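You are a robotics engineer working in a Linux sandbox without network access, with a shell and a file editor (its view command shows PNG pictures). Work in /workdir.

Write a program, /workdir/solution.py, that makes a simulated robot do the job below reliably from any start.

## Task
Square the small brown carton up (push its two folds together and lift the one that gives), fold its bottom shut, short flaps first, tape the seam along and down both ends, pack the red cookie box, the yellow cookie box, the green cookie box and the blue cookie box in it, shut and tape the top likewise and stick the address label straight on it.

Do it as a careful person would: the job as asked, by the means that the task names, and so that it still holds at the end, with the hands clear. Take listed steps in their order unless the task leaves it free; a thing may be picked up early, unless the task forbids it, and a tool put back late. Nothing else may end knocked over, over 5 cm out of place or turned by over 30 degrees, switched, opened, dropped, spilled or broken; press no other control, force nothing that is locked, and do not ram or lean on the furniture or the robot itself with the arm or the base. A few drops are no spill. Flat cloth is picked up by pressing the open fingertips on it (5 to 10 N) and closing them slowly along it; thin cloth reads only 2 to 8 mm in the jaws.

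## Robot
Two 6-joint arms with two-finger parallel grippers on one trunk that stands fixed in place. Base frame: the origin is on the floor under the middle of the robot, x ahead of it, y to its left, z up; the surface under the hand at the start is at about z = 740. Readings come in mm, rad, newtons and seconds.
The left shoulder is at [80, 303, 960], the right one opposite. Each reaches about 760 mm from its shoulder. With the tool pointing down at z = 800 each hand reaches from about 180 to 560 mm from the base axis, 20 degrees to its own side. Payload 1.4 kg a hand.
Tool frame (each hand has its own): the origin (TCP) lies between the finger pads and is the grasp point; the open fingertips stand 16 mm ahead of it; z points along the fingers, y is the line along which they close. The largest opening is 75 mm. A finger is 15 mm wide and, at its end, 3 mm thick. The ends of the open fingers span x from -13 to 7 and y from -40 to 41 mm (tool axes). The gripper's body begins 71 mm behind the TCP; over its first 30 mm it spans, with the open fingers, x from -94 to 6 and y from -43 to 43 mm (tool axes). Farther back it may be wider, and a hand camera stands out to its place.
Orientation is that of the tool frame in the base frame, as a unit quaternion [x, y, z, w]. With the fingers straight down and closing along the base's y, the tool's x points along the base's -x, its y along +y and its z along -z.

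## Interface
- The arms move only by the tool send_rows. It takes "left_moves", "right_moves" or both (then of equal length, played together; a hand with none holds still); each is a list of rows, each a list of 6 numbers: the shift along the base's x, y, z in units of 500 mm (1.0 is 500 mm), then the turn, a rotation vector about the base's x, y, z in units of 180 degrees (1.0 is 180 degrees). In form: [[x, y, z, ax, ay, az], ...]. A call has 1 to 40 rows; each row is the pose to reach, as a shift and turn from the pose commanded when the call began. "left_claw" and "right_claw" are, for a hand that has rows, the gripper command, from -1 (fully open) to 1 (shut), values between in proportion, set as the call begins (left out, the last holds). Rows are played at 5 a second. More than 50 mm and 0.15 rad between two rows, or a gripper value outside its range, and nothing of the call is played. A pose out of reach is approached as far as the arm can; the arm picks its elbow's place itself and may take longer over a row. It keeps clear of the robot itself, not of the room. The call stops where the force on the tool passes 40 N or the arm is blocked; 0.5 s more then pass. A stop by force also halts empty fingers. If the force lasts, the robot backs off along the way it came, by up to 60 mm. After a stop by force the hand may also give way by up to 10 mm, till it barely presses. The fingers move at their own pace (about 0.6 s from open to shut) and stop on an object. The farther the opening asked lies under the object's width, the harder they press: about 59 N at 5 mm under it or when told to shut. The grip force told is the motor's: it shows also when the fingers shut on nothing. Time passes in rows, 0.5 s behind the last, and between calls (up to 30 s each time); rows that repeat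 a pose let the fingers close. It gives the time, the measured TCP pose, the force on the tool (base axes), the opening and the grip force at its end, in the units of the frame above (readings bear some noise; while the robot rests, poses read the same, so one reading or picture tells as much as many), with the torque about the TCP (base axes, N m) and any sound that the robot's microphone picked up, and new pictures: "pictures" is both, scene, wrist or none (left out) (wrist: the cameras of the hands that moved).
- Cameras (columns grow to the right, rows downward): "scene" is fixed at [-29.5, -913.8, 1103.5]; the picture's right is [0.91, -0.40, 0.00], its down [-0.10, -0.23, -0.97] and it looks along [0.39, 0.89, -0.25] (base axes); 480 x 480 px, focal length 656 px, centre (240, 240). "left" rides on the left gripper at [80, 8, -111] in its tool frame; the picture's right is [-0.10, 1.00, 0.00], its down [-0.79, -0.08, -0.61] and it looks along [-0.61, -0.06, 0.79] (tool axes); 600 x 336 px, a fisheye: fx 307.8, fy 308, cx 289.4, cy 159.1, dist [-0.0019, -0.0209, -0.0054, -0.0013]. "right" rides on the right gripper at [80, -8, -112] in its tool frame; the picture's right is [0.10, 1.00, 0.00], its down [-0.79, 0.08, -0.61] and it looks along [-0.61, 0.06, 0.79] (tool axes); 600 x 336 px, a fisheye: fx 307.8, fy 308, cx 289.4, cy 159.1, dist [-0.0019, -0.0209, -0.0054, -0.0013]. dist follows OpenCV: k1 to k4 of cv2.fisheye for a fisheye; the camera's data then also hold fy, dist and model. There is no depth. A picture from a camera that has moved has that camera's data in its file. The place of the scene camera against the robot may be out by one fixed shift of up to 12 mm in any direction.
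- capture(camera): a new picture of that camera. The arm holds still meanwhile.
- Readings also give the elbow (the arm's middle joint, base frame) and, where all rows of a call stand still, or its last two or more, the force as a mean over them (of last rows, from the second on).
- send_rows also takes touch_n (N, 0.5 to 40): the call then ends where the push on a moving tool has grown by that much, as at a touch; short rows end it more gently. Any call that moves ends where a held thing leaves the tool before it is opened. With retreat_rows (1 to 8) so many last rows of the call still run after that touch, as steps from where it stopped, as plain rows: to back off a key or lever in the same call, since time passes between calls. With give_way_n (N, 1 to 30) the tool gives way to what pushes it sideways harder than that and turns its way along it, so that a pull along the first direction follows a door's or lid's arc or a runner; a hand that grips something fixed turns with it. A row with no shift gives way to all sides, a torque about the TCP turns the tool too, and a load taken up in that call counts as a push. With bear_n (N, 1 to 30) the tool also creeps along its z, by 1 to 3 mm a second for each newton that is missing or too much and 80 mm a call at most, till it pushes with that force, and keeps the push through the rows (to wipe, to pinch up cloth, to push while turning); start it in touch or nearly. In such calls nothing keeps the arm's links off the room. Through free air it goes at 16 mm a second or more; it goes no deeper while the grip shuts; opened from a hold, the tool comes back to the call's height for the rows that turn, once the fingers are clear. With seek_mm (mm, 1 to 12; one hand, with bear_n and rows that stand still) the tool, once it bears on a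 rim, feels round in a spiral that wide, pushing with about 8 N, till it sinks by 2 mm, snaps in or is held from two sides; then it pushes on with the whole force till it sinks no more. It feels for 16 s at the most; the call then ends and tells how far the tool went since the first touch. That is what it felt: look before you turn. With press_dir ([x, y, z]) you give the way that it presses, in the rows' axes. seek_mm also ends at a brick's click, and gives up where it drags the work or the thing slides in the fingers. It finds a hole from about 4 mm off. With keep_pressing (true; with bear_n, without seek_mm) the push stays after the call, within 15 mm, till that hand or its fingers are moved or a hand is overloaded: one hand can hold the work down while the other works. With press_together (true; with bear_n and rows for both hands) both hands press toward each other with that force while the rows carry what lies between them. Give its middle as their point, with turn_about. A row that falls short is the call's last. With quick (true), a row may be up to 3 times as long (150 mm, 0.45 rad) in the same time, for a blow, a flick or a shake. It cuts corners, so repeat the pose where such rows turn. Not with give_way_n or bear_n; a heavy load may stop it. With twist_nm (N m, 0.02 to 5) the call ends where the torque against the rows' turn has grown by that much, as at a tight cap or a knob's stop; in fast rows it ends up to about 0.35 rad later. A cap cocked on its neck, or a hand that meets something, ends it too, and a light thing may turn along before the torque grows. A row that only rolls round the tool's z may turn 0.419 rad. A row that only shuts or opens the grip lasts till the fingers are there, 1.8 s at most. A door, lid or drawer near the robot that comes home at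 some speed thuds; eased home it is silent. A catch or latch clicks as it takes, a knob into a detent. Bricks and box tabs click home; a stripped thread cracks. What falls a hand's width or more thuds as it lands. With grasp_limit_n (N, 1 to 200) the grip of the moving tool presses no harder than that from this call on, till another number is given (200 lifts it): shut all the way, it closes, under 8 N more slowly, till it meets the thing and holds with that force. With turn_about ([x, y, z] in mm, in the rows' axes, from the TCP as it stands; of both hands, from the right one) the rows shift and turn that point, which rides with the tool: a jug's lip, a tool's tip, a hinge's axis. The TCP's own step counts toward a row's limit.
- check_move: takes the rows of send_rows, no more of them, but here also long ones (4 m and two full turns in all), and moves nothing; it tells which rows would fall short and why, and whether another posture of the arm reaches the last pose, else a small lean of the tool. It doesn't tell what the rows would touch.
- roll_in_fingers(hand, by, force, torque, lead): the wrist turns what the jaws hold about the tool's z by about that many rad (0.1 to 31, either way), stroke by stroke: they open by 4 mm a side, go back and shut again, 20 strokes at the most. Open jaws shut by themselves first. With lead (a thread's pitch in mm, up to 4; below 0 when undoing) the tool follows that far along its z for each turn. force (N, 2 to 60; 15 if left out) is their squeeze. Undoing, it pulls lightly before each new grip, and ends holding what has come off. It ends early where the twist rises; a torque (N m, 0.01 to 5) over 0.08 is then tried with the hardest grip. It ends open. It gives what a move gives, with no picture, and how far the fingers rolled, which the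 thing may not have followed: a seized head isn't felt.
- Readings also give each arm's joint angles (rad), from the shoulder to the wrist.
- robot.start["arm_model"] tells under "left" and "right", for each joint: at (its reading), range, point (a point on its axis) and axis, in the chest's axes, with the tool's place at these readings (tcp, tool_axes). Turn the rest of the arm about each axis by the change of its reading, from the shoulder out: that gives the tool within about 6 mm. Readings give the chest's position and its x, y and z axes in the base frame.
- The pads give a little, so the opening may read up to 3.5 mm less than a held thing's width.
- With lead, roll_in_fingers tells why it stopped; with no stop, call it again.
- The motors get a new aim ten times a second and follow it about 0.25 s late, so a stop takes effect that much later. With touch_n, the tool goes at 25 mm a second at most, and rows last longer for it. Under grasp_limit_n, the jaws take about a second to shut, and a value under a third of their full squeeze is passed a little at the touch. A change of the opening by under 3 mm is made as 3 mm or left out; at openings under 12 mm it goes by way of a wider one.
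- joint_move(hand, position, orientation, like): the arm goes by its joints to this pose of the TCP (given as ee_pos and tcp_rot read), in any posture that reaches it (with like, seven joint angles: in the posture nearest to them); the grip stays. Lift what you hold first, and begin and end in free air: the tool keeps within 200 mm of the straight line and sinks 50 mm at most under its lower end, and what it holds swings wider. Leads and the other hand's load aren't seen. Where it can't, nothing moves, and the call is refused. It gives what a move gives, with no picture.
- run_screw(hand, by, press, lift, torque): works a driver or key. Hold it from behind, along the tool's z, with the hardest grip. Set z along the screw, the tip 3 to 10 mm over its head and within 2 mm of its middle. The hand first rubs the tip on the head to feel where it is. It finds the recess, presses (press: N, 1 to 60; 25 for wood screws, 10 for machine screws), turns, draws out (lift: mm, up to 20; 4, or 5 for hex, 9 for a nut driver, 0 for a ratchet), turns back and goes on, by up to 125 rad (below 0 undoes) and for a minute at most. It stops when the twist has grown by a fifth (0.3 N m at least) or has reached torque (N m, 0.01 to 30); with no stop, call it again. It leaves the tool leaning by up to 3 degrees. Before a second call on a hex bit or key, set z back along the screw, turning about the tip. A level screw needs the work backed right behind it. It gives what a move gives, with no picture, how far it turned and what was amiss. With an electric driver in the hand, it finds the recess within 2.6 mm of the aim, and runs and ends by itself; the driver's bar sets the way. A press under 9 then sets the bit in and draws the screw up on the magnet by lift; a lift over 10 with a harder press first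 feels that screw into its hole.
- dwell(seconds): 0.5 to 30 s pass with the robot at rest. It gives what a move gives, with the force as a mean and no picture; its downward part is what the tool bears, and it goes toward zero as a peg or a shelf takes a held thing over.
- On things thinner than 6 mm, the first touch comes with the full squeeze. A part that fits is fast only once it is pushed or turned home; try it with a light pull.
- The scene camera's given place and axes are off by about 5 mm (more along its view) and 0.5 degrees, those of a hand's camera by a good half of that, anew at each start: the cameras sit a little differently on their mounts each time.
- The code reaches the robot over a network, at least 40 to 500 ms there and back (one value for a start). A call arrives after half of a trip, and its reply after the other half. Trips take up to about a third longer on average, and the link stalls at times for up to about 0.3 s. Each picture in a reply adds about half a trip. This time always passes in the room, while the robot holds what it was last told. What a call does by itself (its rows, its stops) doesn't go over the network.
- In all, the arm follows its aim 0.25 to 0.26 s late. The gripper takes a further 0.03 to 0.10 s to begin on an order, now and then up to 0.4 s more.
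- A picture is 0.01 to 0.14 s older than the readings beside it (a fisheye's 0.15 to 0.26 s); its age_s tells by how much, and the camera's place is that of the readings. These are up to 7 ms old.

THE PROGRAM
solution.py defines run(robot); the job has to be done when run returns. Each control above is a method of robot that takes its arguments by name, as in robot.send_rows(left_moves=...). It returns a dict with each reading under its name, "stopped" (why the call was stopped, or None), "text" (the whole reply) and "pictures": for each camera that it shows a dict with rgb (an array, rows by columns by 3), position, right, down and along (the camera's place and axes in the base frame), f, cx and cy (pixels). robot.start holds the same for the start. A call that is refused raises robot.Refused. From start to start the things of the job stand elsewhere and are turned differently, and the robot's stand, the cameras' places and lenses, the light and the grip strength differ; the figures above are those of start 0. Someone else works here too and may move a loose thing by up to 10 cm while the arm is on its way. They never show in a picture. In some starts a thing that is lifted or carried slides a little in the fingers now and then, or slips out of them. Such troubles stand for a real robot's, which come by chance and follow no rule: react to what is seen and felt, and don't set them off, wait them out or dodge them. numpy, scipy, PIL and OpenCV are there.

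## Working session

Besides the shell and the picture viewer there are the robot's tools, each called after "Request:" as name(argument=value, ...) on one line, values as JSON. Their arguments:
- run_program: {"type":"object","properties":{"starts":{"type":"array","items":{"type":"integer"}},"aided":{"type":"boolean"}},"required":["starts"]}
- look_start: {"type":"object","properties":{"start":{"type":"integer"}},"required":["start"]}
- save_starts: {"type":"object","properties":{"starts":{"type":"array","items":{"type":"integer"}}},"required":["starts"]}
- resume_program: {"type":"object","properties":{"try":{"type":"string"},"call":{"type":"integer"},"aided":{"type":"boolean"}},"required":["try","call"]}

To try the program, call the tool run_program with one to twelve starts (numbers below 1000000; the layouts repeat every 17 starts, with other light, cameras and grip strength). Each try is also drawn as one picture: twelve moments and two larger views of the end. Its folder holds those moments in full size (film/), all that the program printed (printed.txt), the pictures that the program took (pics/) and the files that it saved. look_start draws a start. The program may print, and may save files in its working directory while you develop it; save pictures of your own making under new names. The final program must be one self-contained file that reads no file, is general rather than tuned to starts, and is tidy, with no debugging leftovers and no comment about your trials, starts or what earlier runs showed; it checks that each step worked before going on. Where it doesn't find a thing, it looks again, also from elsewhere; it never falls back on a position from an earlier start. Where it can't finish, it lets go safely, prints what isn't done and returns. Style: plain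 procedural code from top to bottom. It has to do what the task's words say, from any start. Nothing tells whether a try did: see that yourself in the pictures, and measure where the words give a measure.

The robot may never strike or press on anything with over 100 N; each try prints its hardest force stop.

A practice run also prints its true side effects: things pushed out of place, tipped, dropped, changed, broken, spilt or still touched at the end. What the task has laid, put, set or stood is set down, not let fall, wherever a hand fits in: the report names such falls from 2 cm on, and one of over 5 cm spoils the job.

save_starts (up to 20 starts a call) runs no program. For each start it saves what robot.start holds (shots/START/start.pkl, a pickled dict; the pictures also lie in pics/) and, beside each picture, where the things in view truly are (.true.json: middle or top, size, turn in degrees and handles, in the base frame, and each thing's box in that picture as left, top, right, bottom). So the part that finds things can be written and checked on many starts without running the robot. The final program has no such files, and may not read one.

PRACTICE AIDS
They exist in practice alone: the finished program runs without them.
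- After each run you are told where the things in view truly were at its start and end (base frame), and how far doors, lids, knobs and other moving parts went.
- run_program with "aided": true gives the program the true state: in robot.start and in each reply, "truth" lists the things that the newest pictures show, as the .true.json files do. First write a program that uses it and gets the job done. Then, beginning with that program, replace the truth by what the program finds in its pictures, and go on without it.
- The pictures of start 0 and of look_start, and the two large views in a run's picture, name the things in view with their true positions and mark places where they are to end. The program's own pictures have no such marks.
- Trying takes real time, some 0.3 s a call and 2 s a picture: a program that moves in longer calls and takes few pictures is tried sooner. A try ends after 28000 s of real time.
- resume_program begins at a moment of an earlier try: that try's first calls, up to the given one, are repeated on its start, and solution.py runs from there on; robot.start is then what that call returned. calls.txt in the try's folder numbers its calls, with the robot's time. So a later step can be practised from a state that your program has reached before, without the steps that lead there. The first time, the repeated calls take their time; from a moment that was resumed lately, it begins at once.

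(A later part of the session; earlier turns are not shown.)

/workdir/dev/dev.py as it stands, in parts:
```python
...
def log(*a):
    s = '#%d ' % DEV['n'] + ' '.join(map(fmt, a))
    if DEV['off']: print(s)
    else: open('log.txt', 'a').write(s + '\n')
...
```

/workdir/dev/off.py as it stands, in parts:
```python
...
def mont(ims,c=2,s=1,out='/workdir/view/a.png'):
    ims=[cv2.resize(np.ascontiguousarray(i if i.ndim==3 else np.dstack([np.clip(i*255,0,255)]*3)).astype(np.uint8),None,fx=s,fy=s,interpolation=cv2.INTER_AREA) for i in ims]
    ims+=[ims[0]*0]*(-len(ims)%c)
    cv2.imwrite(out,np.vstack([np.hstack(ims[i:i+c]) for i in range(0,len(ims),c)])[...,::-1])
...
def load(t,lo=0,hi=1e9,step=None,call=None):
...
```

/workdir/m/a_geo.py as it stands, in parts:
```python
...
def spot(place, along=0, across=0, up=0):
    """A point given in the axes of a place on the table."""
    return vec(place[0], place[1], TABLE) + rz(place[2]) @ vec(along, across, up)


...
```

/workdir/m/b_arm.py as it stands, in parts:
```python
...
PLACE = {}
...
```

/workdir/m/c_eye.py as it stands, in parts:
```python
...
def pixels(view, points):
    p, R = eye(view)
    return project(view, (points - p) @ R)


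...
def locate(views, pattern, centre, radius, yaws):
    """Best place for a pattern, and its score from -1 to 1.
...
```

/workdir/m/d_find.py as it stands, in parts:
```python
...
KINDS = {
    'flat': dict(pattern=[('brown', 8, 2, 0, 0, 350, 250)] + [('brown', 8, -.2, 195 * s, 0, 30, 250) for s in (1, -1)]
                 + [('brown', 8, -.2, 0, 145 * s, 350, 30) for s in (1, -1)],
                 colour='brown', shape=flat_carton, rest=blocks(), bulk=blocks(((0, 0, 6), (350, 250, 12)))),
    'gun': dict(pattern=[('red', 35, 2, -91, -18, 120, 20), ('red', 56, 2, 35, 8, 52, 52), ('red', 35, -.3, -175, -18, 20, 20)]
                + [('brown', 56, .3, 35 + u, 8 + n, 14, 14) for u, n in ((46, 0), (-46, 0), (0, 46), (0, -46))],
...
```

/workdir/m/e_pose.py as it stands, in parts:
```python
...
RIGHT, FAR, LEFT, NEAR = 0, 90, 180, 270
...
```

Request:
run_program(starts=[8,9,10,11,12,13,14,15,16], aided=true)

```text
start 8: the program ran to its end; ended at 858 s after 403 calls; force stops 0; side effects: post carton back top is still touched; post carton front top is still touched; tape gun is still touched; picture: runs/120_start8/film.png
truly, at the start (base frame, mm): red cookie box middle [408.0, 445.0, 759.0], turned 2.0 degrees; small brown carton inside top [445.0, 28.0, 818.0], turned 96.0 degrees; yellow cookie box middle [539.0, 376.0, 759.0], turned 101.0 degrees; green cookie box middle [653.0, 314.0, 759.0], turned -131.0 degrees; blue cookie box middle [600.0, 201.0, 759.0], turned -85.0 degrees; address label middle [549.0, -397.0, 815.0], turned -99.0 degrees; small brown carton left top flap middle [319.0, -10.0, 748.0], turned to 0.0 degrees (shut 90.0, open 0.0); small brown carton front top flap middle [313.0, 14.0, 741.0], turned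 to 0.0 degrees (shut 90.0, open 0.0); small brown carton left wall middle [403.0, -1.0, 748.0], turned to 2.0 degrees (shut 90.0, open 0.0); small brown carton left bottom flap middle [487.0, 7.0, 748.0], turned to 0.0 degrees (shut 90.0, open 0.0); small brown carton back top flap middle [297.0, 163.0, 750.0], turned to 0.0 degrees (shut 90.0, open 0.0); small brown carton front bottom flap middle [488.0, 33.0, 741.0], turned to 0.0 degrees (shut 90.0, open 0.0); small brown carton right top flap middle [298.0, 189.0, 744.0], turned to -0.0 degrees (shut 90.0, open 0.0); small brown carton back wall middle [385.0, 173.0, 750.0], turned to 178.0 degrees (shut 90.0, open 0.0); red tape gun middle [464.0, -268.0, 769.0], turned -1.0 degrees; small brown carton right wall middle [382.0, 198.0, 744.0], turned to 2.0 degrees (shut 90.0, open 0.0)
truly, at the end (base frame, mm): small brown carton middle [496.0, -15.0, 791.0], turned -90.0 degrees; red cookie box middle [393.0, 34.0, 765.0], turned -96.0 degrees; small brown carton inside top [420.0, -15.0, 747.0], turned -90.0 degrees; yellow cookie box middle [464.0, 32.0, 765.0], turned -92.0 degrees; green cookie box middle [467.0, -70.0, 765.0], turned -91.0 degrees; blue cookie box middle [391.0, -69.0, 765.0], turned 92.0 degrees; address label middle [549.0, -397.0, 815.0], turned -99.0 degrees; small brown carton left top flap middle [421.0, 46.0, 838.0], turned to 90.0 degrees (shut 90.0, open 0.0); red tape gun middle [426.0, -151.0, 944.0], turned -57.0 degrees; small brown carton back top flap middle [381.0, -20.0, 841.0], turned to 89.9 degrees (shut 90.0, open 0.0); small brown carton left wall middle [420.0, 84.0, 791.0], turned to 87.9 degrees (shut 90.0, open 0.0); small brown carton front top flap middle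 [458.0, -15.0, 841.0], turned to 90.3 degrees (shut 90.0, open 0.0); small brown carton back wall middle [343.0, -20.0, 791.0], turned to 92.1 degrees (shut 90.0, open 0.0); small brown carton left bottom flap middle [421.0, 46.0, 745.0], turned to 89.7 degrees (shut 90.0, open 0.0); small brown carton right top flap middle [419.0, -81.0, 838.0], turned to 90.0 degrees (shut 90.0, open 0.0); small brown carton back bottom flap middle [381.0, -20.0, 741.0], turned to 90.0 degrees (shut 90.0, open 0.0)
truly, parts that move: small brown carton left top flap turns from 90 (shut) to 0 (open) degrees: 0 at the start, 0 to 134.4 on the way, 90 at the end; small brown carton front top flap turns from 90 (shut) to 0 (open) degrees: 0 at the start, -3.5 to 90.3 on the way, 90.3 at the end; small brown carton left wall turns from 90 (shut) to 0 (open) degrees: 2 at the start, 2 to 135 on the way, 87.9 at the end; small brown carton left bottom flap turns from 90 (shut) to 0 (open) degrees: 0 at the start, -0.1 to 151.9 on the way, 89.7 at the end; small brown carton back top flap turns from 90 (shut) to 0 (open) degrees: 0 at the start, -0.4 to 90.3 on the way, 89.9 at the end; small brown carton front bottom flap turns from 90 (shut) to 0 (open) degrees: 0 at the start, -0.1 to 90.3 on the way, 90 at the end; small brown carton right top flap turns from 90 (shut) to 0 (open) degrees: -0 at the start, -1.4 to 133.5 on the way, 90 at the end; small brown carton back wall turns from 90 (shut) to 0 (open) degrees: 178 at the start, 45 to 178 on the way, 92.1 at the end
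FAIL 12 # 403 the tape did not take

start 9: the program ran to its end; ended at 1169 s after 473 calls; force stops 0; side effects: none; picture: runs/120_start9/film.png
truly, at the start (base frame, mm): small brown carton middle [252.0, 149.0, 741.0], turned -69.0 degrees; red cookie box middle [446.0, 135.0, 759.0], turned -79.0 degrees; small brown carton inside top [210.0, 133.0, 818.0], turned -69.0 degrees; yellow cookie box middle [372.0, 458.0, 759.0], turned 85.0 degrees; green cookie box middle [231.0, 376.0, 759.0], turned 103.0 degrees; blue cookie box middle [443.0, 349.0, 759.0], turned -116.0 degrees; address label middle [517.0, -407.0, 815.0], turned -87.0 degrees; small brown carton back wall middle [305.0, 8.0, 750.0], turned to 178.0 degrees (shut 90.0, open 0.0); small brown carton back bottom flap middle [222.0, -22.0, 750.0], turned to 0.0 degrees (shut 90.0, open 0.0); small brown carton back top flap middle [387.0, 39.0, 750.0], turned to 0.0 degrees (shut 90.0, open 0.0); small brown carton front bottom flap middle [170.0, 118.0, 741.0], turned to 0.0 degrees (shut 90.0, open 0.0); small brown carton left wall middle [243.0, 172.0, 748.0], turned to 2.0 degrees (shut 90.0, open 0.0); small brown carton left bottom flap middle [164.0, 143.0, 748.0], turned to 0.0 degrees (shut 90.0, open 0.0); small brown carton left top flap middle [322.0, 202.0, 748.0], turned to 0.0 degrees (shut 90.0, open 0.0); small brown carton front top flap middle [334.0, 180.0, 741.0], turned to 0.0 degrees (shut 90.0, open 0.0); red tape gun middle [422.0, -230.0, 769.0], turned 8.0 degrees
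truly, at the end (base frame, mm): small brown carton middle [493.0, -8.0, 791.0], turned -88.0 degrees; address label middle [382.0, -8.0, 843.0], turned 2.0 degrees; red tape gun middle [415.0, -233.0, 769.0], turned 10.0 degrees; small brown carton right top flap middle [419.0, -75.0, 838.0], turned to 90.0 degrees (shut 90.0, open 0.0); small brown carton right wall middle [421.0, -113.0, 791.0], turned to 89.6 degrees (shut 90.0, open 0.0); small brown carton left top flap middle [414.0, 52.0, 838.0], turned to 90.0 degrees (shut 90.0, open 0.0); small brown carton left wall middle [413.0, 90.0, 791.0], turned to 89.6 degrees (shut 90.0, open 0.0); small brown carton back top flap middle [378.0, -13.0, 841.0], turned to 90.3 degrees (shut 90.0, open 0.0); label feeder middle [543.0, -406.0, 777.0], turned -87.0 degrees; small brown carton back wall middle [340.0, -15.0, 791.0], turned to 90.4 degrees (shut 90.0, open 0.0); small brown carton front top flap middle [455.0, -9.0, 841.0], turned to 89.9 degrees (shut 90.0, open 0.0)
truly, parts that move: small brown carton back wall turns from 90 (shut) to 0 (open) degrees: 178 at the start, 45 to 178 on the way, 90.4 at the end; small brown carton back bottom flap turns from 90 (shut) to 0 (open) degrees: 0 at the start, -9 to 90.3 on the way, 90 at the end; small brown carton back top flap turns from 90 (shut) to 0 (open) degrees: 0 at the start, -0.2 to 90.3 on the way, 90.3 at the end; small brown carton front bottom flap turns from 90 (shut) to 0 (open) degrees: 0 at the start, -1.2 to 90.3 on the way, 90 at the end; small brown carton left wall turns from 90 (shut) to 0 (open) degrees: 2 at the start, 2 to 135 on the way, 89.6 at the end; small brown carton left bottom flap turns from 90 (shut) to 0 (open) degrees: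 0 at the start, -0.1 to 152.3 on the way, 89.7 at the end; small brown carton left top flap turns from 90 (shut) to 0 (open) degrees: 0 at the start, 0 to 132.4 on the way, 90 at the end; small brown carton front top flap turns from 90 (shut) to 0 (open) degrees: 0 at the start, -1.3 to 89.9 on the way, 89.9 at the end
OK to 15 # 473

start 10: the program ran to its end; ended at 900 s after 435 calls; force stops 0; side effects: post carton left top is still touched; tape gun is still touched; post carton back top is still touched; picture: runs/120_start10/film.png
truly, at the start (base frame, mm): small brown carton middle [260.0, 84.0, 741.0], turned -86.0 degrees; red cookie box middle [291.0, 331.0, 759.0], turned -126.0 degrees; small brown carton inside top [216.0, 81.0, 818.0], turned -86.0 degrees; yellow cookie box middle [413.0, 270.0, 759.0], turned 12.0 degrees; green cookie box middle [478.0, 423.0, 759.0], turned 8.0 degrees; blue cookie box middle [320.0, 503.0, 759.0], turned -155.0 degrees; address label middle [465.0, -407.0, 815.0], turned -97.0 degrees; small brown carton back wall middle [271.0, -65.0, 750.0], turned to 178.0 degrees (shut 90.0, open 0.0); small brown carton left wall middle [259.0, 110.0, 748.0], turned to 2.0 degrees (shut 90.0, open 0.0); small brown carton back top flap middle [359.0, -59.0, 750.0], turned to 0.0 degrees (shut 90.0, open 0.0); small brown carton back bottom flap middle [183.0, -71.0, 750.0], turned to 0.0 degrees (shut 90.0, open 0.0); small brown carton front top flap middle [348.0, 91.0, 741.0], turned to 0.0 degrees (shut 90.0, open 0.0); small brown carton left top flap middle [343.0, 116.0, 748.0], turned to 0.0 degrees (shut 90.0, open 0.0); small brown carton front bottom flap middle [173.0, 78.0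, 741.0], turned to 0.0 degrees (shut 90.0, open 0.0); small brown carton left bottom flap middle [174.0, 103.0, 748.0], turned to 0.0 degrees (shut 90.0, open 0.0); red tape gun middle [339.0, -252.0, 769.0], turned 4.0 degrees
truly, at the end (base frame, mm): small brown carton middle [516.0, -31.0, 791.0], turned -100.0 degrees; red cookie box middle [419.0, 33.0, 765.0], turned 74.0 degrees; small brown carton inside top [441.0, -18.0, 747.0], turned -100.0 degrees; yellow cookie box middle [489.0, 24.0, 765.0], turned -101.0 degrees; green cookie box middle [399.0, -65.0, 765.0], turned 83.0 degrees; blue cookie box middle [471.0, -77.0, 765.0], turned -101.0 degrees; address label middle [465.0, -407.0, 815.0], turned -97.0 degrees; small brown carton left top flap middle [453.0, 46.0, 823.0], turned to 113.1 degrees (shut 90.0, open 0.0); red tape gun middle [409.0, -160.0, 957.0], turned -82.0 degrees; small brown carton back top flap middle [369.0, -10.0, 879.0], turned to 7.1 degrees (shut 90.0, open 0.0); small brown carton left wall middle [458.0, 80.0, 791.0], turned to 88.1 degrees (shut 90.0, open 0.0); small brown carton back wall middle [365.0, -9.0, 791.0], turned to 91.9 degrees (shut 90.0, open 0.0); small brown carton left bottom flap middle [453.0, 43.0, 745.0], turned to 89.7 degrees (shut 90.0, open 0.0); small brown carton back bottom flap middle [402.0, -16.0, 741.0], turned to 90.0 degrees (shut 90.0, open 0.0); small brown carton front top flap middle [497.0, -27.0, 874.0], turned to 31.6 degrees (shut 90.0, open 0.0); small brown carton right top flap middle [429.0, -83.0, 843.0], turned to 82.7 degrees (shut 90.0, open 0.0)
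truly, parts that move: small brown carton back wall turns from 90 (shut) to 0 (open) degrees: 178 at the start, 45 to 178 on the way, 91.9 at the end; small brown carton left wall turns from 90 (shut) to 0 (open) degrees: 2 at the start, 2 to 135 on the way, 88.1 at the end; small brown carton back top flap turns from 90 (shut) to 0 (open) degrees: 0 at the start, -2.5 to 19.6 on the way, 7.1 at the end; small brown carton back bottom flap turns from 90 (shut) to 0 (open) degrees: 0 at the start, -7.4 to 90.3 on the way, 90 at the end; small brown carton front top flap turns from 90 (shut) to 0 (open) degrees: 0 at the start, -2.6 to 58.1 on the way, 31.6 at the end; small brown carton left top flap turns from 90 (shut) to 0 (open) degrees: 0 at the start, 0 to 126.9 on the way, 113.1 at the end; small brown carton front bottom flap turns from 90 (shut) to 0 (open) degrees: 0 at the start, -1.7 to 90.3 on the way, 90 at the end; small brown carton left bottom flap turns from 90 (shut) to 0 (open) degrees: 0 at the start, -0.4 to 152.3 on the way, 89.7 at the end
FAIL 12 # 435 the tape did not take

start 11: the program did not end by itself; ended at 111 s after 64 calls; force stops 0; side effects: none; picture: runs/120_start11/film.png
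truly, at the start (base frame, mm): small brown carton middle [397.0, 79.0, 741.0], turned -77.0 degrees; red cookie box middle [505.0, 313.0, 759.0], turned -27.0 degrees; small brown carton inside top [354.0, 68.0, 818.0], turned -77.0 degrees; yellow cookie box middle [397.0, 313.0, 759.0], turned -122.0 degrees; green cookie box middle [615.0, 229.0, 759.0], turned -90.0 degrees; blue cookie box middle [529.0, 465.0, 759.0], turned -179.0 degrees; address label middle [426.0, -418.0, 815.0], turned -104.0 degrees; label feeder middle [451.0, -424.0, 777.0], turned -104.0 degrees; small brown carton left wall middle [392.0, 103.0, 748.0], turned to 2.0 degrees (shut 90.0, open 0.0); small brown carton left bottom flap middle [309.0, 84.0, 748.0], turned to 0.0 degrees (shut 90.0, open 0.0); red tape gun middle [476.0, -254.0, 769.0], turned 0.0 degrees; small brown carton front bottom flap middle [312.0, 58.0, 741.0], turned to 0.0 degrees (shut 90.0, open 0.0); small brown carton left top flap middle [474.0, 123.0, 748.0], turned to 0.0 degrees (shut 90.0, open 0.0); small brown carton front top flap middle [483.0, 99.0, 741.0], turned to 0.0 degrees (shut 90.0, open 0.0); small brown carton right bottom flap middle [356.0, -111.0, 744.0], turned to -0.0 degrees (shut 90.0, open 0.0); small brown carton back bottom flap middle [346.0, -87.0, 750.0], turned to 0.0 degrees (shut 90.0, open 0.0)
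truly, at the end (base frame, mm): red cookie box middle [505.0, 313.0, 759.0], turned -27.0 degrees; small brown carton inside top [354.0, 68.0, 818.0], turned -77.0 degrees; yellow cookie box middle [397.0, 313.0, 759.0], turned -122.0 degrees; green cookie box middle [615.0, 229.0, 759.0], turned -90.0 degrees; blue cookie box middle [529.0, 465.0, 759.0], turned -179.0 degrees; address label middle [426.0, -418.0, 815.0], turned -104.0 degrees; label feeder middle [451.0, -424.0, 777.0], turned -104.0 degrees; red tape gun middle [476.0, -254.0, 769.0], turned 0.0 degrees; small brown carton right bottom flap middle [356.0, -111.0, 744.0], turned to -0.0 degrees (shut 90.0, open 0.0); small brown carton back bottom flap middle [346.0, -87.0, 750.0], turned to 0.0 degrees (shut 90.0, open 0.0); small brown carton left bottom flap middle [309.0, 84.0, 748.0], turned to 0.0 degrees (shut 90.0, open 0.0); small brown carton left wall middle [392.0, 103.0, 748.0], turned to 2.0 degrees (shut 90.0, open 0.0); small brown carton front bottom flap middle [312.0, 58.0, 741.0], turned to 0.0 degrees (shut 90.0, open 0.0); small brown carton left top flap middle [474.0, 123.0, 748.0], turned to 0.0 degrees (shut 90.0, open 0.0); small brown carton back wall middle [432.0, -67.0, 750.0], turned to 178.0 degrees (shut 90.0, open 0.0); small brown carton front top flap middle [483.0, 99.0, 741.0], turned to 0.0 degrees (shut 90.0, open 0.0)
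truly, parts that move: small brown carton left wall turns from 90 (shut) to 0 (open) degrees: 2 at the start, 2 to 2 on the way, 2 at the end; small brown carton left bottom flap turns from 90 (shut) to 0 (open) degrees: 0 at the start, 0 to 0 on the way, 0 at the end; small brown carton front bottom flap turns from 90 (shut) to 0 (open) degrees: 0 at the start, 0 to 0 on the way, 0 at the end; small brown carton left top flap turns from 90 (shut) to 0 (open) degrees: 0 at the start, 0 to 0 on the way, 0 at the end; small brown carton front top flap turns from 90 (shut) to 0 (open) degrees: 0 at the start, 0 to 0 on the way, 0 at the end; small brown carton right bottom flap turns from 90 (shut) to 0 (open) degrees: -0 at the start, -0 to -0 on the way, -0 at the end; small brown carton back bottom flap turns from 90 (shut) to 0 (open) degrees: 0 at the start, 0 to 0 on the way, 0 at the end; small brown carton right wall turns from 90 (shut) to 0 (open) degrees: 2 at the start, 2 to 2 on the way, 2 at the end

start 12: the program ran to its end; ended at 652 s after 281 calls; force stops 0; side effects: none; picture: runs/120_start12/film.png
truly, at the start (base frame, mm): red cookie box middle [352.0, 433.0, 759.0], turned -135.0 degrees; small brown carton inside top [435.0, 97.0, 818.0], turned -109.0 degrees; yellow cookie box middle [339.0, 313.0, 759.0], turned -168.0 degrees; green cookie box middle [564.0, 278.0, 759.0], turned 126.0 degrees; blue cookie box middle [532.0, 473.0, 759.0], turned -77.0 degrees; address label middle [574.0, -381.0, 815.0], turned -87.0 degrees; small brown carton back bottom flap middle [345.0, -31.0, 750.0], turned to 0.0 degrees (shut 90.0, open 0.0); small brown carton back wall middle [428.0, -60.0, 750.0], turned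 to 178.0 degrees (shut 90.0, open 0.0); small brown carton front bottom flap middle [394.0, 111.0, 741.0], turned to 0.0 degrees (shut 90.0, open 0.0); small brown carton left bottom flap middle [406.0, 133.0, 748.0], turned to 0.0 degrees (shut 90.0, open 0.0); small brown carton back top flap middle [511.0, -89.0, 750.0], turned to 0.0 degrees (shut 90.0, open 0.0); small brown carton left wall middle [485.0, 106.0, 748.0], turned to 2.0 degrees (shut 90.0, open 0.0); small brown carton front top flap middle [560.0, 53.0, 741.0], turned to 0.0 degrees (shut 90.0, open 0.0); small brown carton left top flap middle [565.0, 78.0, 748.0], turned to 0.0 degrees (shut 90.0, open 0.0); red tape gun middle [539.0, -241.0, 769.0], turned 15.0 degrees
truly, at the end (base frame, mm): small brown carton middle [347.0, -16.0, 865.0], turned -92.0 degrees; red cookie box middle [352.0, 433.0, 759.0], turned -135.0 degrees; small brown carton inside top [424.0, -19.0, 910.0], turned -92.0 degrees; yellow cookie box middle [434.0, 523.0, 759.0], turned 155.0 degrees; green cookie box middle [328.0, 317.0, 759.0], turned -94.0 degrees; blue cookie box middle [532.0, 473.0, 759.0], turned -77.0 degrees; address label middle [574.0, -381.0, 815.0], turned -87.0 degrees; small brown carton right bottom flap middle [423.0, -85.0, 912.0], turned to 90.0 degrees (shut 90.0, open 0.0); small brown carton right wall middle [421.0, -123.0, 865.0], turned to 87.4 degrees (shut 90.0, open 0.0); small brown carton back bottom flap middle [462.0, -26.0, 915.0], turned to 90.2 degrees (shut 90.0, open 0.0); small brown carton back wall middle [500.0, -27.0, 865.0], turned to 92.6 degrees (shut 90.0, open 0.0); small brown carton front bottom flap middle [385.0, -17.0, 915.0], turned to 90.3 degrees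 (shut 90.0, open 0.0); red tape gun middle [475.0, -297.0, 802.0], turned 165.0 degrees; small brown carton right top flap middle [420.0, -123.0, 781.0], turned to -0.0 degrees (shut 90.0, open 0.0); small brown carton left wall middle [427.0, 80.0, 865.0], turned to 87.4 degrees (shut 90.0, open 0.0); small brown carton left bottom flap middle [424.0, 42.0, 912.0], turned to 90.0 degrees (shut 90.0, open 0.0)
truly, parts that move: small brown carton back bottom flap turns from 90 (shut) to 0 (open) degrees: 0 at the start, -8.6 to 90.3 on the way, 90.2 at the end; small brown carton back wall turns from 90 (shut) to 0 (open) degrees: 178 at the start, 45 to 178 on the way, 92.6 at the end; small brown carton front bottom flap turns from 90 (shut) to 0 (open) degrees: 0 at the start, -0.8 to 90.3 on the way, 90.3 at the end; small brown carton left bottom flap turns from 90 (shut) to 0 (open) degrees: 0 at the start, -2.1 to 152.7 on the way, 90 at the end; small brown carton back top flap turns from 90 (shut) to 0 (open) degrees: 0 at the start, 0 to 4.8 on the way, 1.3 at the end; small brown carton left wall turns from 90 (shut) to 0 (open) degrees: 2 at the start, 2 to 135 on the way, 87.4 at the end; small brown carton front top flap turns from 90 (shut) to 0 (open) degrees: 0 at the start, -4.4 to 1.6 on the way, -1.5 at the end; small brown carton left top flap turns from 90 (shut) to 0 (open) degrees: 0 at the start, 0 to 3.5 on the way, 1.2 at the end
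FAIL 7 # 281 a thing slipped from the right hand

start 13: the program ran to its end; ended at 1106 s after 485 calls; force stops 1, the hardest at 40 N; side effects: none; picture: runs/120_start13/film.png
truly, at the start (base frame, mm): small brown carton middle [306.0, 25.0, 741.0], turned -93.0 degrees; red cookie box middle [293.0, 355.0, 759.0], turned -42.0 degrees; small brown carton inside top [261.0, 28.0, 818.0], turned -93.0 degrees; yellow cookie box middle [232.0, 238.0, 759.0], turned 28.0 degrees; green cookie box middle [424.0, 297.0, 759.0], turned 36.0 degrees; blue cookie box middle [438.0, 177.0, 759.0], turned 68.0 degrees; address label middle [369.0, -458.0, 815.0], turned -93.0 degrees; small brown carton back wall middle [299.0, -124.0, 750.0], turned to 178.0 degrees (shut 90.0, open 0.0); small brown carton back bottom flap middle [211.0, -120.0, 750.0], turned to 0.0 degrees (shut 90.0, open 0.0); small brown carton front bottom flap middle [218.0, 30.0, 741.0], turned to 0.0 degrees (shut 90.0, open 0.0); small brown carton left wall middle [307.0, 51.0, 748.0], turned to 2.0 degrees (shut 90.0, open 0.0); small brown carton left bottom flap middle [223.0, 55.0, 748.0], turned to 0.0 degrees (shut 90.0, open 0.0); small brown carton back top flap middle [387.0, -128.0, 750.0], turned to 0.0 degrees (shut 90.0, open 0.0); small brown carton front top flap middle [394.0, 21.0, 741.0], turned to 0.0 degrees (shut 90.0, open 0.0); small brown carton left top flap middle [392.0, 47.0, 748.0], turned to 0.0 degrees (shut 90.0, open 0.0); red tape gun middle [298.0, -331.0, 769.0], turned 7.0 degrees
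truly, at the end (base frame, mm): small brown carton middle [496.0, -13.0, 791.0], turned -89.0 degrees; address label middle [383.0, -15.0, 843.0], turned 1.0 degrees; red tape gun middle [292.0, -329.0, 769.0], turned 9.0 degrees; small brown carton right top flap middle [420.0, -81.0, 838.0], turned to 90.0 degrees (shut 90.0, open 0.0); label feeder middle [395.0, -459.0, 777.0], turned -93.0 degrees; small brown carton right wall middle [422.0, -119.0, 791.0], turned to 88.1 degrees (shut 90.0, open 0.0); small brown carton left top flap middle [420.0, 46.0, 838.0], turned to 90.0 degrees (shut 90.0, open 0.0); small brown carton left wall middle [417.0, 84.0, 791.0], turned to 88.1 degrees (shut 90.0, open 0.0); small brown carton back top flap middle [381.0, -21.0, 841.0], turned to 90.3 degrees (shut 90.0, open 0.0); small brown carton back wall middle [343.0, -22.0, 791.0], turned to 91.9 degrees (shut 90.0, open 0.0); small brown carton front top flap middle [458.0, -14.0, 841.0], turned to 90.3 degrees (shut 90.0, open 0.0)
truly, parts that move: small brown carton back wall turns from 90 (shut) to 0 (open) degrees: 178 at the start, 45 to 178 on the way, 91.9 at the end; small brown carton back bottom flap turns from 90 (shut) to 0 (open) degrees: 0 at the start, -8.3 to 90.2 on the way, 90 at the end; small brown carton front bottom flap turns from 90 (shut) to 0 (open) degrees: 0 at the start, -1.8 to 90.3 on the way, 90 at the end; small brown carton left wall turns from 90 (shut) to 0 (open) degrees: 2 at the start, 2 to 135 on the way, 88.1 at the end; small brown carton left bottom flap turns from 90 (shut) to 0 (open) degrees: 0 at the start, -0.1 to 151.8 on the way, 89.7 at the end; small brown carton back top flap turns from 90 (shut) to 0 (open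) degrees: 0 at the start, -1.9 to 90.3 on the way, 90.3 at the end; small brown carton front top flap turns from 90 (shut) to 0 (open) degrees: 0 at the start, -2.2 to 90.3 on the way, 90.3 at the end; small brown carton left top flap turns from 90 (shut) to 0 (open) degrees: 0 at the start, 0 to 134.2 on the way, 90 at the end
OK to 15 # 485

start 14: the program ran to its end; ended at 1111 s after 472 calls; force stops 0; side effects: none; picture: runs/120_start14/film.png
truly, at the start (base frame, mm): small brown carton middle [303.0, 102.0, 741.0], turned -80.0 degrees; red cookie box middle [392.0, 401.0, 759.0], turned -68.0 degrees; small brown carton inside top [259.0, 95.0, 818.0], turned -80.0 degrees; yellow cookie box middle [355.0, 281.0, 759.0], turned 131.0 degrees; green cookie box middle [587.0, 376.0, 759.0], turned -38.0 degrees; blue cookie box middle [521.0, 235.0, 759.0], turned 35.0 degrees; address label middle [485.0, -397.0, 815.0], turned -76.0 degrees; small brown carton back bottom flap middle [241.0, -60.0, 750.0], turned to 0.0 degrees (shut 90.0, open 0.0); small brown carton back wall middle [328.0, -46.0, 750.0], turned to 178.0 degrees (shut 90.0, open 0.0); small brown carton right bottom flap middle [249.0, -85.0, 744.0], turned to -0.0 degrees (shut 90.0, open 0.0); small brown carton front bottom flap middle [217.0, 87.0, 741.0], turned to 0.0 degrees (shut 90.0, open 0.0); small brown carton right wall middle [332.0, -71.0, 744.0], turned to 2.0 degrees (shut 90.0, open 0.0); small brown carton left bottom flap middle [216.0, 113.0, 748.0], turned to 0.0 degrees (shut 90.0, open 0.0); small brown carton left wall middle [299.0, 127.0, 748.0], turned to 2.0 degrees (shut 90.0, open 0.0); small brown carton back top flap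 middle [415.0, -31.0, 750.0], turned to 0.0 degrees (shut 90.0, open 0.0); small brown carton right top flap middle [416.0, -57.0, 744.0], turned to -0.0 degrees (shut 90.0, open 0.0)
truly, at the end (base frame, mm): small brown carton middle [492.0, -10.0, 791.0], turned -88.0 degrees; address label middle [378.0, -5.0, 843.0], turned 2.0 degrees; small brown carton right top flap middle [418.0, -78.0, 838.0], turned to 90.0 degrees (shut 90.0, open 0.0); small brown carton right wall middle [420.0, -116.0, 791.0], turned to 88.8 degrees (shut 90.0, open 0.0); red tape gun middle [459.0, -226.0, 769.0], turned 17.0 degrees; small brown carton left top flap middle [414.0, 49.0, 838.0], turned to 90.0 degrees (shut 90.0, open 0.0); small brown carton left wall middle [412.0, 87.0, 791.0], turned to 88.8 degrees (shut 90.0, open 0.0); label feeder middle [510.0, -391.0, 777.0], turned -76.0 degrees; small brown carton back top flap middle [378.0, -17.0, 841.0], turned to 90.3 degrees (shut 90.0, open 0.0); small brown carton back wall middle [340.0, -18.0, 791.0], turned to 91.2 degrees (shut 90.0, open 0.0); small brown carton front top flap middle [454.0, -11.0, 841.0], turned to 90.0 degrees (shut 90.0, open 0.0)
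truly, parts that move: small brown carton back bottom flap turns from 90 (shut) to 0 (open) degrees: 0 at the start, -7.9 to 90.3 on the way, 90 at the end; small brown carton back wall turns from 90 (shut) to 0 (open) degrees: 178 at the start, 45 to 178 on the way, 91.2 at the end; small brown carton right bottom flap turns from 90 (shut) to 0 (open) degrees: -0 at the start, -0 to 151.1 on the way, 89.7 at the end; small brown carton front bottom flap turns from 90 (shut) to 0 (open) degrees: 0 at the start, -2.3 to 90.3 on the way, 90 at the end; small brown carton right wall turns from 90 (shut) to 0 (open) degrees: 2 at the start, 2 to 135 on the way, 88.8 at the end; small brown carton left bottom flap turns from 90 (shut) to 0 (open) degrees: 0 at the start, 0 to 152.7 on the way, 89.7 at the end; small brown carton left wall turns from 90 (shut) to 0 (open) degrees: 2 at the start, 2 to 135 on the way, 88.8 at the end; small brown carton back top flap turns from 90 (shut) to 0 (open) degrees: 0 at the start, -1.2 to 90.3 on the way, 90.3 at the end
OK to 15 # 472

start 15: the program ran to its end; ended at 230 s after 113 calls; force stops 0; side effects: none; picture: runs/120_start15/film.png
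truly, at the start (base frame, mm): red cookie box middle [353.0, 408.0, 759.0], turned 174.0 degrees; small brown carton inside top [568.0, 25.0, 818.0], turned 178.0 degrees; yellow cookie box middle [440.0, 176.0, 759.0], turned 9.0 degrees; green cookie box middle [467.0, 403.0, 759.0], turned 161.0 degrees; blue cookie box middle [617.0, 220.0, 759.0], turned 152.0 degrees; address label middle [573.0, -374.0, 815.0], turned -85.0 degrees; small brown carton right top flap middle [388.0, -97.0, 744.0], turned to -0.0 degrees (shut 90.0, open 0.0); small brown carton right bottom flap middle [395.0, 72.0, 744.0], turned to -0.0 degrees (shut 90.0, open 0.0); small brown carton back bottom flap middle [420.0, 74.0, 750.0], turned to 0.0 degrees (shut 90.0, open 0.0); small brown carton right wall middle [391.0, -12.0, 744.0], turned to 2.0 degrees (shut 90.0, open 0.0); small brown carton back top flap middle [413.0, -101.0, 750.0], turned to 0.0 degrees (shut 90.0, open 0.0); small brown carton back wall middle [416.0, -13.0, 750.0], turned to 178.0 degrees (shut 90.0, open 0.0); small brown carton front bottom flap middle [570.0, 68.0, 741.0], turned to 0.0 degrees (shut 90.0, open 0.0); red tape gun middle [486.0, -257.0, 769.0], turned 15.0 degrees; small brown carton left bottom flap middle [595.0, 64.0, 748.0], turned to 0.0 degrees (shut 90.0, open 0.0); small brown carton front top flap middle [562.0, -107.0, 741.0], turned to 0.0 degrees (shut 90.0, open 0.0)
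truly, at the end (base frame, mm): red cookie box middle [353.0, 408.0, 759.0], turned 174.0 degrees; small brown carton inside top [361.0, 220.0, 818.0], turned -92.0 degrees; yellow cookie box middle [410.0, 496.0, 759.0], turned -67.0 degrees; green cookie box middle [507.0, 342.0, 759.0], turned 179.0 degrees; blue cookie box middle [625.0, 238.0, 759.0], turned 142.0 degrees; address label middle [573.0, -374.0, 815.0], turned -85.0 degrees; small brown carton left wall middle [407.0, 244.0, 748.0], turned to 2.0 degrees (shut 90.0, open 0.0); small brown carton left top flap middle [491.0, 241.0, 747.0], turned to 0.4 degrees (shut 90.0, open 0.0); small brown carton left bottom flap middle [322.0, 247.0, 747.0], turned to 0.4 degrees (shut 90.0, open 0.0); small brown carton front top flap middle [494.0, 216.0, 742.0], turned to 0.0 degrees (shut 90.0, open 0.0); small brown carton front bottom flap middle [318.0, 222.0, 742.0], turned to 0.0 degrees (shut 90.0, open 0.0); small brown carton right bottom flap middle [316.0, 47.0, 744.0], turned to 0.1 degrees (shut 90.0, open 0.0); small brown carton back bottom flap middle [313.0, 72.0, 750.0], turned to 0.2 degrees (shut 90.0, open 0.0); small brown carton back wall middle [401.0, 69.0, 750.0], turned to 178.0 degrees (shut 90.0, open 0.0); small brown carton back top flap middle [489.0, 66.0, 750.0], turned to 0.2 degrees (shut 90.0, open 0.0); small brown carton right wall middle [400.0, 44.0, 744.0], turned to 2.0 degrees (shut 90.0, open 0.0)
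truly, parts that move: small brown carton right top flap turns from 90 (shut) to 0 (open) degrees: -0 at the start, -0.1 to 0.1 on the way, 0.1 at the end; small brown carton right bottom flap turns from 90 (shut) to 0 (open) degrees: -0 at the start, -0.1 to 0.1 on the way, 0.1 at the end; small brown carton back bottom flap turns from 90 (shut) to 0 (open) degrees: 0 at the start, 0 to 0.6 on the way, 0.2 at the end; small brown carton right wall turns from 90 (shut) to 0 (open) degrees: 2 at the start, 2 to 2 on the way, 2 at the end; small brown carton back top flap turns from 90 (shut) to 0 (open) degrees: 0 at the start, 0 to 0.5 on the way, 0.2 at the end; small brown carton back wall turns from 90 (shut) to 0 (open) degrees: 178 at the start, 178 to 178 on the way, 178 at the end; small brown carton front bottom flap turns from 90 (shut) to 0 (open) degrees: 0 at the start, 0 to 0.2 on the way, 0 at the end; small brown carton left bottom flap turns from 90 (shut) to 0 (open) degrees: 0 at the start, 0 to 0.4 on the way, 0.4 at the end
FAIL 2 # 113 the carton did not stay open

start 16: the program ran to its end; ended at 255 s after 130 calls; force stops 0; side effects: none; picture: runs/120_start16/film.png
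truly, at the start (base frame, mm): red cookie box middle [495.0, 415.0, 759.0], turned -148.0 degrees; small brown carton inside top [418.0, 87.0, 818.0], turned -95.0 degrees; yellow cookie box middle [644.0, 333.0, 759.0], turned -137.0 degrees; green cookie box middle [387.0, 268.0, 759.0], turned 102.0 degrees; blue cookie box middle [680.0, -14.0, 759.0], turned 97.0 degrees; address label middle [550.0, -449.0, 815.0], turned -94.0 degrees; small brown carton back bottom flap middle [362.0, -59.0, 750.0], turned to 0.0 degrees (shut 90.0, open 0.0); small brown carton right bottom flap middle [363.0, -84.0, 744.0], turned to -0.0 degrees (shut 90.0, open 0.0); small brown carton back wall middle [449.0, -66.0, 750.0], turned to 178.0 degrees (shut 90.0, open 0.0); small brown carton right wall middle [447.0, -92.0, 744.0], turned to 2.0 degrees (shut 90.0, open 0.0); small brown carton front bottom flap middle [375.0, 90.0, 741.0], turned to 0.0 degrees (shut 90.0, open 0.0); small brown carton left bottom flap middle [380.0, 115.0, 748.0], turned to 0.0 degrees (shut 90.0, open 0.0); small brown carton back top flap middle [537.0, -74.0, 750.0], turned to 0.0 degrees (shut 90.0, open 0.0); small brown carton right top flap middle [532.0, -99.0, 744.0], turned to -0.0 degrees (shut 90.0, open 0.0); small brown carton left wall middle [464.0, 108.0, 748.0], turned to 2.0 degrees (shut 90.0, open 0.0); small brown carton front top flap middle [550.0, 76.0, 741.0], turned to 0.0 degrees (shut 90.0, open 0.0)
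truly, at the end (base frame, mm): red cookie box middle [495.0, 415.0, 759.0], turned -148.0 degrees; small brown carton inside top [418.0, 87.0, 818.0], turned -95.0 degrees; yellow cookie box middle [644.0, 333.0, 759.0], turned -137.0 degrees; green cookie box middle [376.0, 429.0, 759.0], turned 18.0 degrees; blue cookie box middle [685.0, -28.0, 759.0], turned 114.0 degrees; address label middle [550.0, -449.0, 815.0], turned -94.0 degrees; small brown carton back bottom flap middle [362.0, -59.0, 750.0], turned to 0.0 degrees (shut 90.0, open 0.0); small brown carton right bottom flap middle [363.0, -84.0, 744.0], turned to -0.0 degrees (shut 90.0, open 0.0); small brown carton back wall middle [449.0, -66.0, 750.0], turned to 178.0 degrees (shut 90.0, open 0.0); small brown carton right wall middle [447.0, -92.0, 744.0], turned to 2.0 degrees (shut 90.0, open 0.0); small brown carton front bottom flap middle [375.0, 90.0, 741.0], turned to 0.0 degrees (shut 90.0, open 0.0); small brown carton left bottom flap middle [380.0, 115.0, 748.0], turned to 0.0 degrees (shut 90.0, open 0.0); small brown carton right top flap middle [532.0, -99.0, 744.0], turned to -0.0 degrees (shut 90.0, open 0.0); small brown carton back top flap middle [537.0, -74.0, 750.0], turned to 0.0 degrees (shut 90.0, open 0.0); small brown carton left wall middle [464.0, 108.0, 748.0], turned to 2.0 degrees (shut 90.0, open 0.0); red tape gun middle [483.0, -320.0, 769.0], turned 6.0 degrees
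truly, parts that move: small brown carton back bottom flap turns from 90 (shut) to 0 (open) degrees: 0 at the start, 0 to 0 on the way, 0 at the end; small brown carton right bottom flap turns from 90 (shut) to 0 (open) degrees: -0 at the start, -0 to -0 on the way, -0 at the end; small brown carton back wall turns from 90 (shut) to 0 (open) degrees: 178 at the start, 178 to 178 on the way, 178 at the end; small brown carton right wall turns from 90 (shut) to 0 (open) degrees: 2 at the start, 2 to 2 on the way, 2 at the end; small brown carton front bottom flap turns from 90 (shut) to 0 (open) degrees: 0 at the start, 0 to 0 on the way, 0 at the end; small brown carton left bottom flap turns from 90 (shut) to 0 (open) degrees: 0 at the start, 0 to 0 on the way, 0 at the end; small brown carton back top flap turns from 90 (shut) to 0 (open) degrees: 0 at the start, 0 to 0 on the way, 0 at the end; small brown carton right top flap turns from 90 (shut) to 0 (open) degrees: -0 at the start, -0 to -0 on the way, -0 at the end
FAIL 1 # 130 the blue was not found
```

```bash
cd /workdir
for s in 8 9 10 11 12 13 14 15 16; do echo "--- $s"; N=900 tools/s 120_start$s | sed -E 's/#[0-9]+ =[0-9]+; ?//g; s/; the commanded pose is now the measured one//g; s/stopped in row//g'; done; ls runs/120_start11; cat runs/120_start11/printed.txt | tail -5; tail -5 runs/120_start11/log.txt
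```

```text
--- 8
#118 !  6 (right hand): the held thing left the tool; #403 FAIL the tape did not take ['tape_seam', 'start_tape'];

--- 9
#119 !  4 (right hand): the held thing left the tool; 

--- 10
#154 !  4 (right hand): the held thing left the tool; #435 FAIL the tape did not take ['tape_seam', 'start_tape'];

--- 11
#8 lag right [11.6 3.6 0.1]; #10 lag right [8.8 11.7 0.5]; #21 lag left [13.8 -4.6 -1.7]; #23 lag left [8.3 -10.5 -4.7];

--- 12
#113 !  7 (right hand): the held thing left the tool; #117 !  2 (right hand): the held thing left the tool; #129 !  7 (right hand): the held thing left the tool; #133 !  2 (right hand): the held thing left the tool; #165 !  4 (right hand): the held thing left the tool; #281 !  7 (right hand): the held thing left the tool heard: thud; #281 FAIL a thing slipped from the right hand ['park_gun', 'put_gun_down', 'travel', 'go', 'move'];

--- 13
#287 !  1 (left hand): the held thing left the tool; #446 !  1 (right hand): the force on the tool passed its limit at 40 N (the readings are from after the stop); the c; #460 lag right [-2.4 2.6 7.5]; #463 lag right [-2.5 2.7 7.7]; #472 lag right [-3. 3.7 7.1];

--- 14
#21 lag left [6.9 -4.1 -2.1]; #23 lag left [7.2 -10.2 -0.5]; #130 !  6 (right hand): the held thing left the tool; 

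--- 15
#8 lag right [15.8 3.5 -1.3]; #10 lag right [12.1 13.5 -1. ]; #108 !  4 (right hand): the held thing left the tool; #113 FAIL the carton did not stay open ['square_up'];

--- 16
#70 weak green [473.8 298.6 105. ] 0.39; #90 weak blue [647.6 -64.2 65. ] 0.24; #94 lag left [-3.7 0.4 -8.5]; #101 weak blue [614.7 63.3 130. ] 0.21; #105 lag left [-3.4 2.8 -16.1]; #112 weak blue [651.4 -71.4 60. ] 0.20; #112 weak blue [651.4 -71.4 60. ] 0.20; #112 weak blue [651.4 -71.4 60. ] 0.20; #130 FAIL the blue was not found ['lay_flat_straight', 'make_room', 'rearrange', 'take_cookie', 'sight'];

calls.txt
film
film.png
fit064_01.jpg
fit064_02.jpg
log.txt
pics
printed.txt
solution.py
#23 low slack left 0.55 [25. 42. 51. 87. 90. 0.]
#23 lag left [8.3 -10.5 -4.7]
#64 cal [414.4 5.4 283.2] 0.97 miss [0.5 -0.5 0.2]
#64 left [0.7 -0.2 1.5 1.7 1.1 0.5] [15.4 1.3 4. ] [0. -0.7 -0.2] [0.2 -0.1 0. ]
#64 right [-0.1 0.2 0.4 2.8 -0. 1.6] [15.2 -1.4 -2. ] [-1.1 0.1 2.7] [-0. -0.3 0. ]
```

```bash
cd /workdir && free -m | head -2; cat /sys/fs/cgroup/memory.max /sys/fs/cgroup/memory.events 2>/dev/null | tr '\n' ' '; dmesg 2>/dev/null | tail -3; df -h . | tail -1; cat > /tmp/a.py <<'E'
import resource
def m(t): print(t,resource.getrusage(0).ru_maxrss//1024)
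exec(open('/workdir/dev/off.py').read()); m('imp')
V=load('120_start15',0,64,step=1); m('views'); print({k:(v.dtype,v.nbytes//1000) for k,v in V[0].items() if hasattr(v,'nbytes') and v.nbytes>1e4})
t=time.time(); locate(V,KINDS['leaflet']['pattern'],(400,50),640,range(0,360,5)); m('leaflet'); print(time.time()-t)
E
tools/o; tools/l 120_start13 440 447 | cut -c1-200; tools/l 120_start8 396 403| cut -c1-150
```

```text
               total        used        free      shared  buff/cache   available
Mem:            3984         299        3749          13         119        3684
/dev/vda        252G  3.3G   78G   4% /
imp 94
views 394
{'rgb': (dtype('uint8'), 604), 'open': (dtype('float32'), 806), 'brown': (dtype('float32'), 806), 'red': (dtype('float32'), 806), 'yellow': (dtype('float32'), 806), 'green': (dtype('float32'
leaflet 673
1.7032215595245361
#440 gun down [260.8 -313.2 70.6] [259. -317. 769.] y70.0 t0
#442 gun [256.9 -315.9 70.5] 0.89 miss [-2.1 1.1 0.5]
#444 gun [255.5 -317.7 70.6] 0.95 miss [-3.5 -0.7 0.6]
#446 ! stopped in row 1 (right hand): the force on the tool passed its limit at 40 N (the readings are from after the stop); the commanded pose is now the measured one
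#397 lifted rol [-287 -56 -20] e-179 ln89 y86 g [-4 1 -1] F [0 0 -6] c [420 -18] -90
#397 == 12 taping the top t 838 cpu 47
#399 (-145, -52, 78, 0, 0) rol [-145 -2 -50] e78 ln-0 y1 g [-2 -1 -6] F [-1 -1 -4] c [420 -18] -90
#400 (-130, -52, 78, 0, 0) rol [-131 -1 -51] e78 ln-0 y1 g [-3 -2 -6] F [-1 -2 -4] c [420 -18] -90
#401 (-114.5, -52, 78, 4.5, 0) rol [-114 4 -58] e78 ln1 y1 g [-2 1 -6] F [0 -6 -4] c [420 -18] -90
#402 (-114.5, -52, 78, 5.5, 0) rol [-113 -2 -50] e79 ln0 y1 g [-2 2 -6] F [-1 -7 -4] c [420 -18] -90
#403 (-114.5, -52, 78, 6.5, 0) rol [-113 2 -53] e79 ln1 y1 g [-2 1 -6] F [0 -8 -4] c [420 -18] -90
#403 FAIL the tape did not take ['tape_seam', 'start_tape']
```

```bash
cd /workdir && tools/end 120_start8 120_start12 120_start10; grep -hE "heard|\(114.5, -54|\(130|\(-114.5, -52" runs/120_start8/log.txt | cut -c1-110 | head -14; for s in 9 10 12 13 14; do grep -hE "heard: (snap|rip)|\(-114.5, -52" runs/120_start$s/log.txt | awk '/-114.5/{printf "%s F%s g%s ",$1,$5,$17; p=1} /snap/{printf "%s snap ",$1}'; echo; done
```

```text
#208 !  heard: rip
#208 (-114.5, -52, 78, 4.5, 0) rol [-115 2 -59] e77 ln1 y1 g [-2 1 0] F [0 -6 -4] c [413 -19] -94
#209 !  heard: rip
#211 !  heard: rip, rip
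#214 !  heard: rip, rip
#215 !  heard: rip
#216 !  heard: rip, rip
#222 !  heard: rip
#224 !  heard: rip
#224 (114.5, -54, 28, -4, 0) rol [106 3 -52] e28 ln-0 y0 g [-7 -4 1] F [-1 -1 -4] c [418 -20] -94 Ft-4
#225 (114.5, -54, 40, -4, 0) rol [107 0 -61] e38 ln-0 y2 g [-6 -6 1] F [1 6 -4] c [418 -20] -94 Ft-4
#226 (114.5, -54, 46, -4, 0) rol [108 1 -58] e44 ln0 y2 g [-6 -6 0] F [2 5 -5] c [418 -20] -94 Ft-4
#227 !  heard: snap
#227 (114.5, -54, 51, -4, 0) rol [108 2 -56] e49 ln0 y2 g [-6 -6 1] F [1 6 -5] c [418 -20] -94 Ft-4
#207 F4.5, g-1] #226 snap #408 F4.5, g1] #425 snap #429 snap 
#242 F4.5, g-1] #261 snap #433 F4.5, g-3] #434 F5.5, g-2] #435 F6.5, g-2] 
#254 F4.5, g4] #273 snap 
#217 F4.5, g-1] #236 snap #412 F4.5, g-1] #429 snap #433 snap 
#218 F4.5, g1] #237 snap #407 F4.5, g2] #424 snap #428 snap 
```

View /workdir/view/a.png

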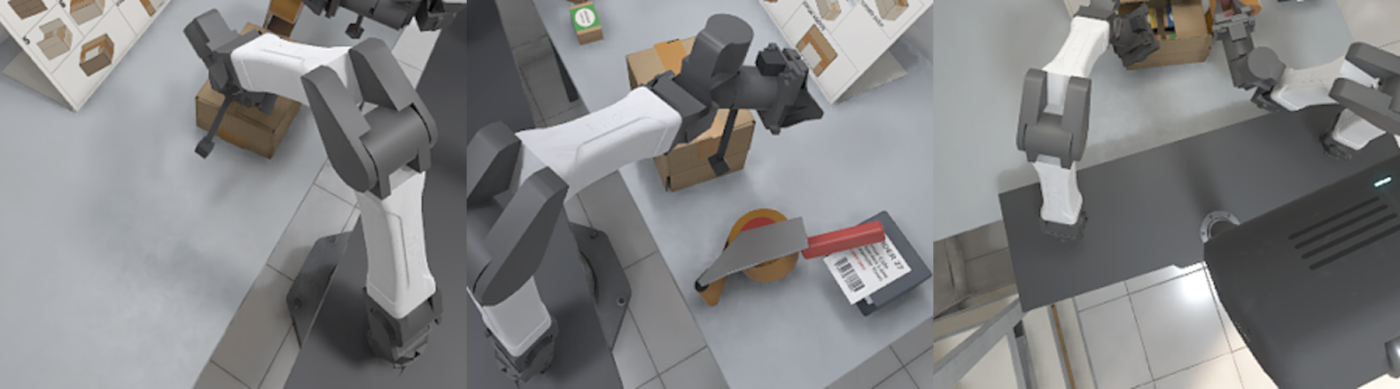

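```bash
cd /workdir && cat > /tmp/a.py <<'E'
exec(open('/workdir/dev/off.py').read())
import re
ims=[]
for t in ('120_start8','120_start9','120_start14'):
    ns=[int(m[1]) for l in open(f'/workdir/runs/{t}/log.txt') for m in [re.match(r'#(\d+) gun \[',l)] if m]
    ns=[ns[1]]+[n for n in ns if n>300][:3]; ns+=ns[-1:]*(4-len(ns)); print(t,ns)
    for n in ns:
        v=load(t,n,n,call=n)[0]; P=PLACE['gun']
        G=np.array([[spot(P,u,k,35) for u in np.arange(40,220,.6)] for k in np.arange(30,-130,-.6)])
        ims.append(cv2.remap(v['rgb'],pixels(v,G).astype(np.float32),None,cv2.INTER_CUBIC))
mont(ims,4)
E
tools/o; grep -E "^#(22[7-9]|23[0-9]) " runs/120_start8/log.txt | cut -c1-120; grep -E "^#(42[5-9]) " runs/120_start9/log.txt | cut -c1-120
```

```text
120_start8 [189, 392, 394, 394]
120_start9 [189, 399, 401, 438]
120_start14 [200, 398, 400, 437]
#227 !  heard: snap
#227 (114.5, -54, 51, -4, 0) rol [108 2 -56] e49 ln0 y2 g [-6 -6 1] F [1 6 -5] c [418 -20] -94 Ft-4
#228 (130, -54, 42, 0, 0) rol [131 4 -46] e43 ln-0 y2 g [-4 -2 -2] F [0 -4 -4] c [418 -20] -94 Ft-4
#231 (-130, 55, 60, 0, 0) rol [-129 5 55] e61 ln-1 y1 g [1 -3 3] F [1 2 -4] c [418 -22] -93
#233 carton [414.9 -23.1 -93. -1.9] 0.94 miss [-3.6 -1.6 0.1]
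#233 tape 0.74 0.35
#234 == 7 laying the tape gun aside t 480 cpu 38
#238 gun down [388.1 -432.4 76.6] [389. -430. 769.] y76.0 t0
#238 == 8 turning the carton over t 493 cpu 39
#425 !  heard: snap, rip
#425 (114.5, -54, 40, -4, 0) rol [113 0 -60] e40 ln-0 y4 g [-1 -4 4] F [1 6 -4] c [416 -10] -88
#426 (130, -54, 42, 0, 0) rol [130 0 -49] e44 ln-1 y4 g [2 -2 0] F [-2 -4 -4] c [416 -10] -88
#429 !  heard: snap
#429 (-130, 55, 60, 0, 0) rol [-128 0 57] e61 ln-1 y4 g [-3 -2 3] F [0 2 -3] c [417 -12] -88
```

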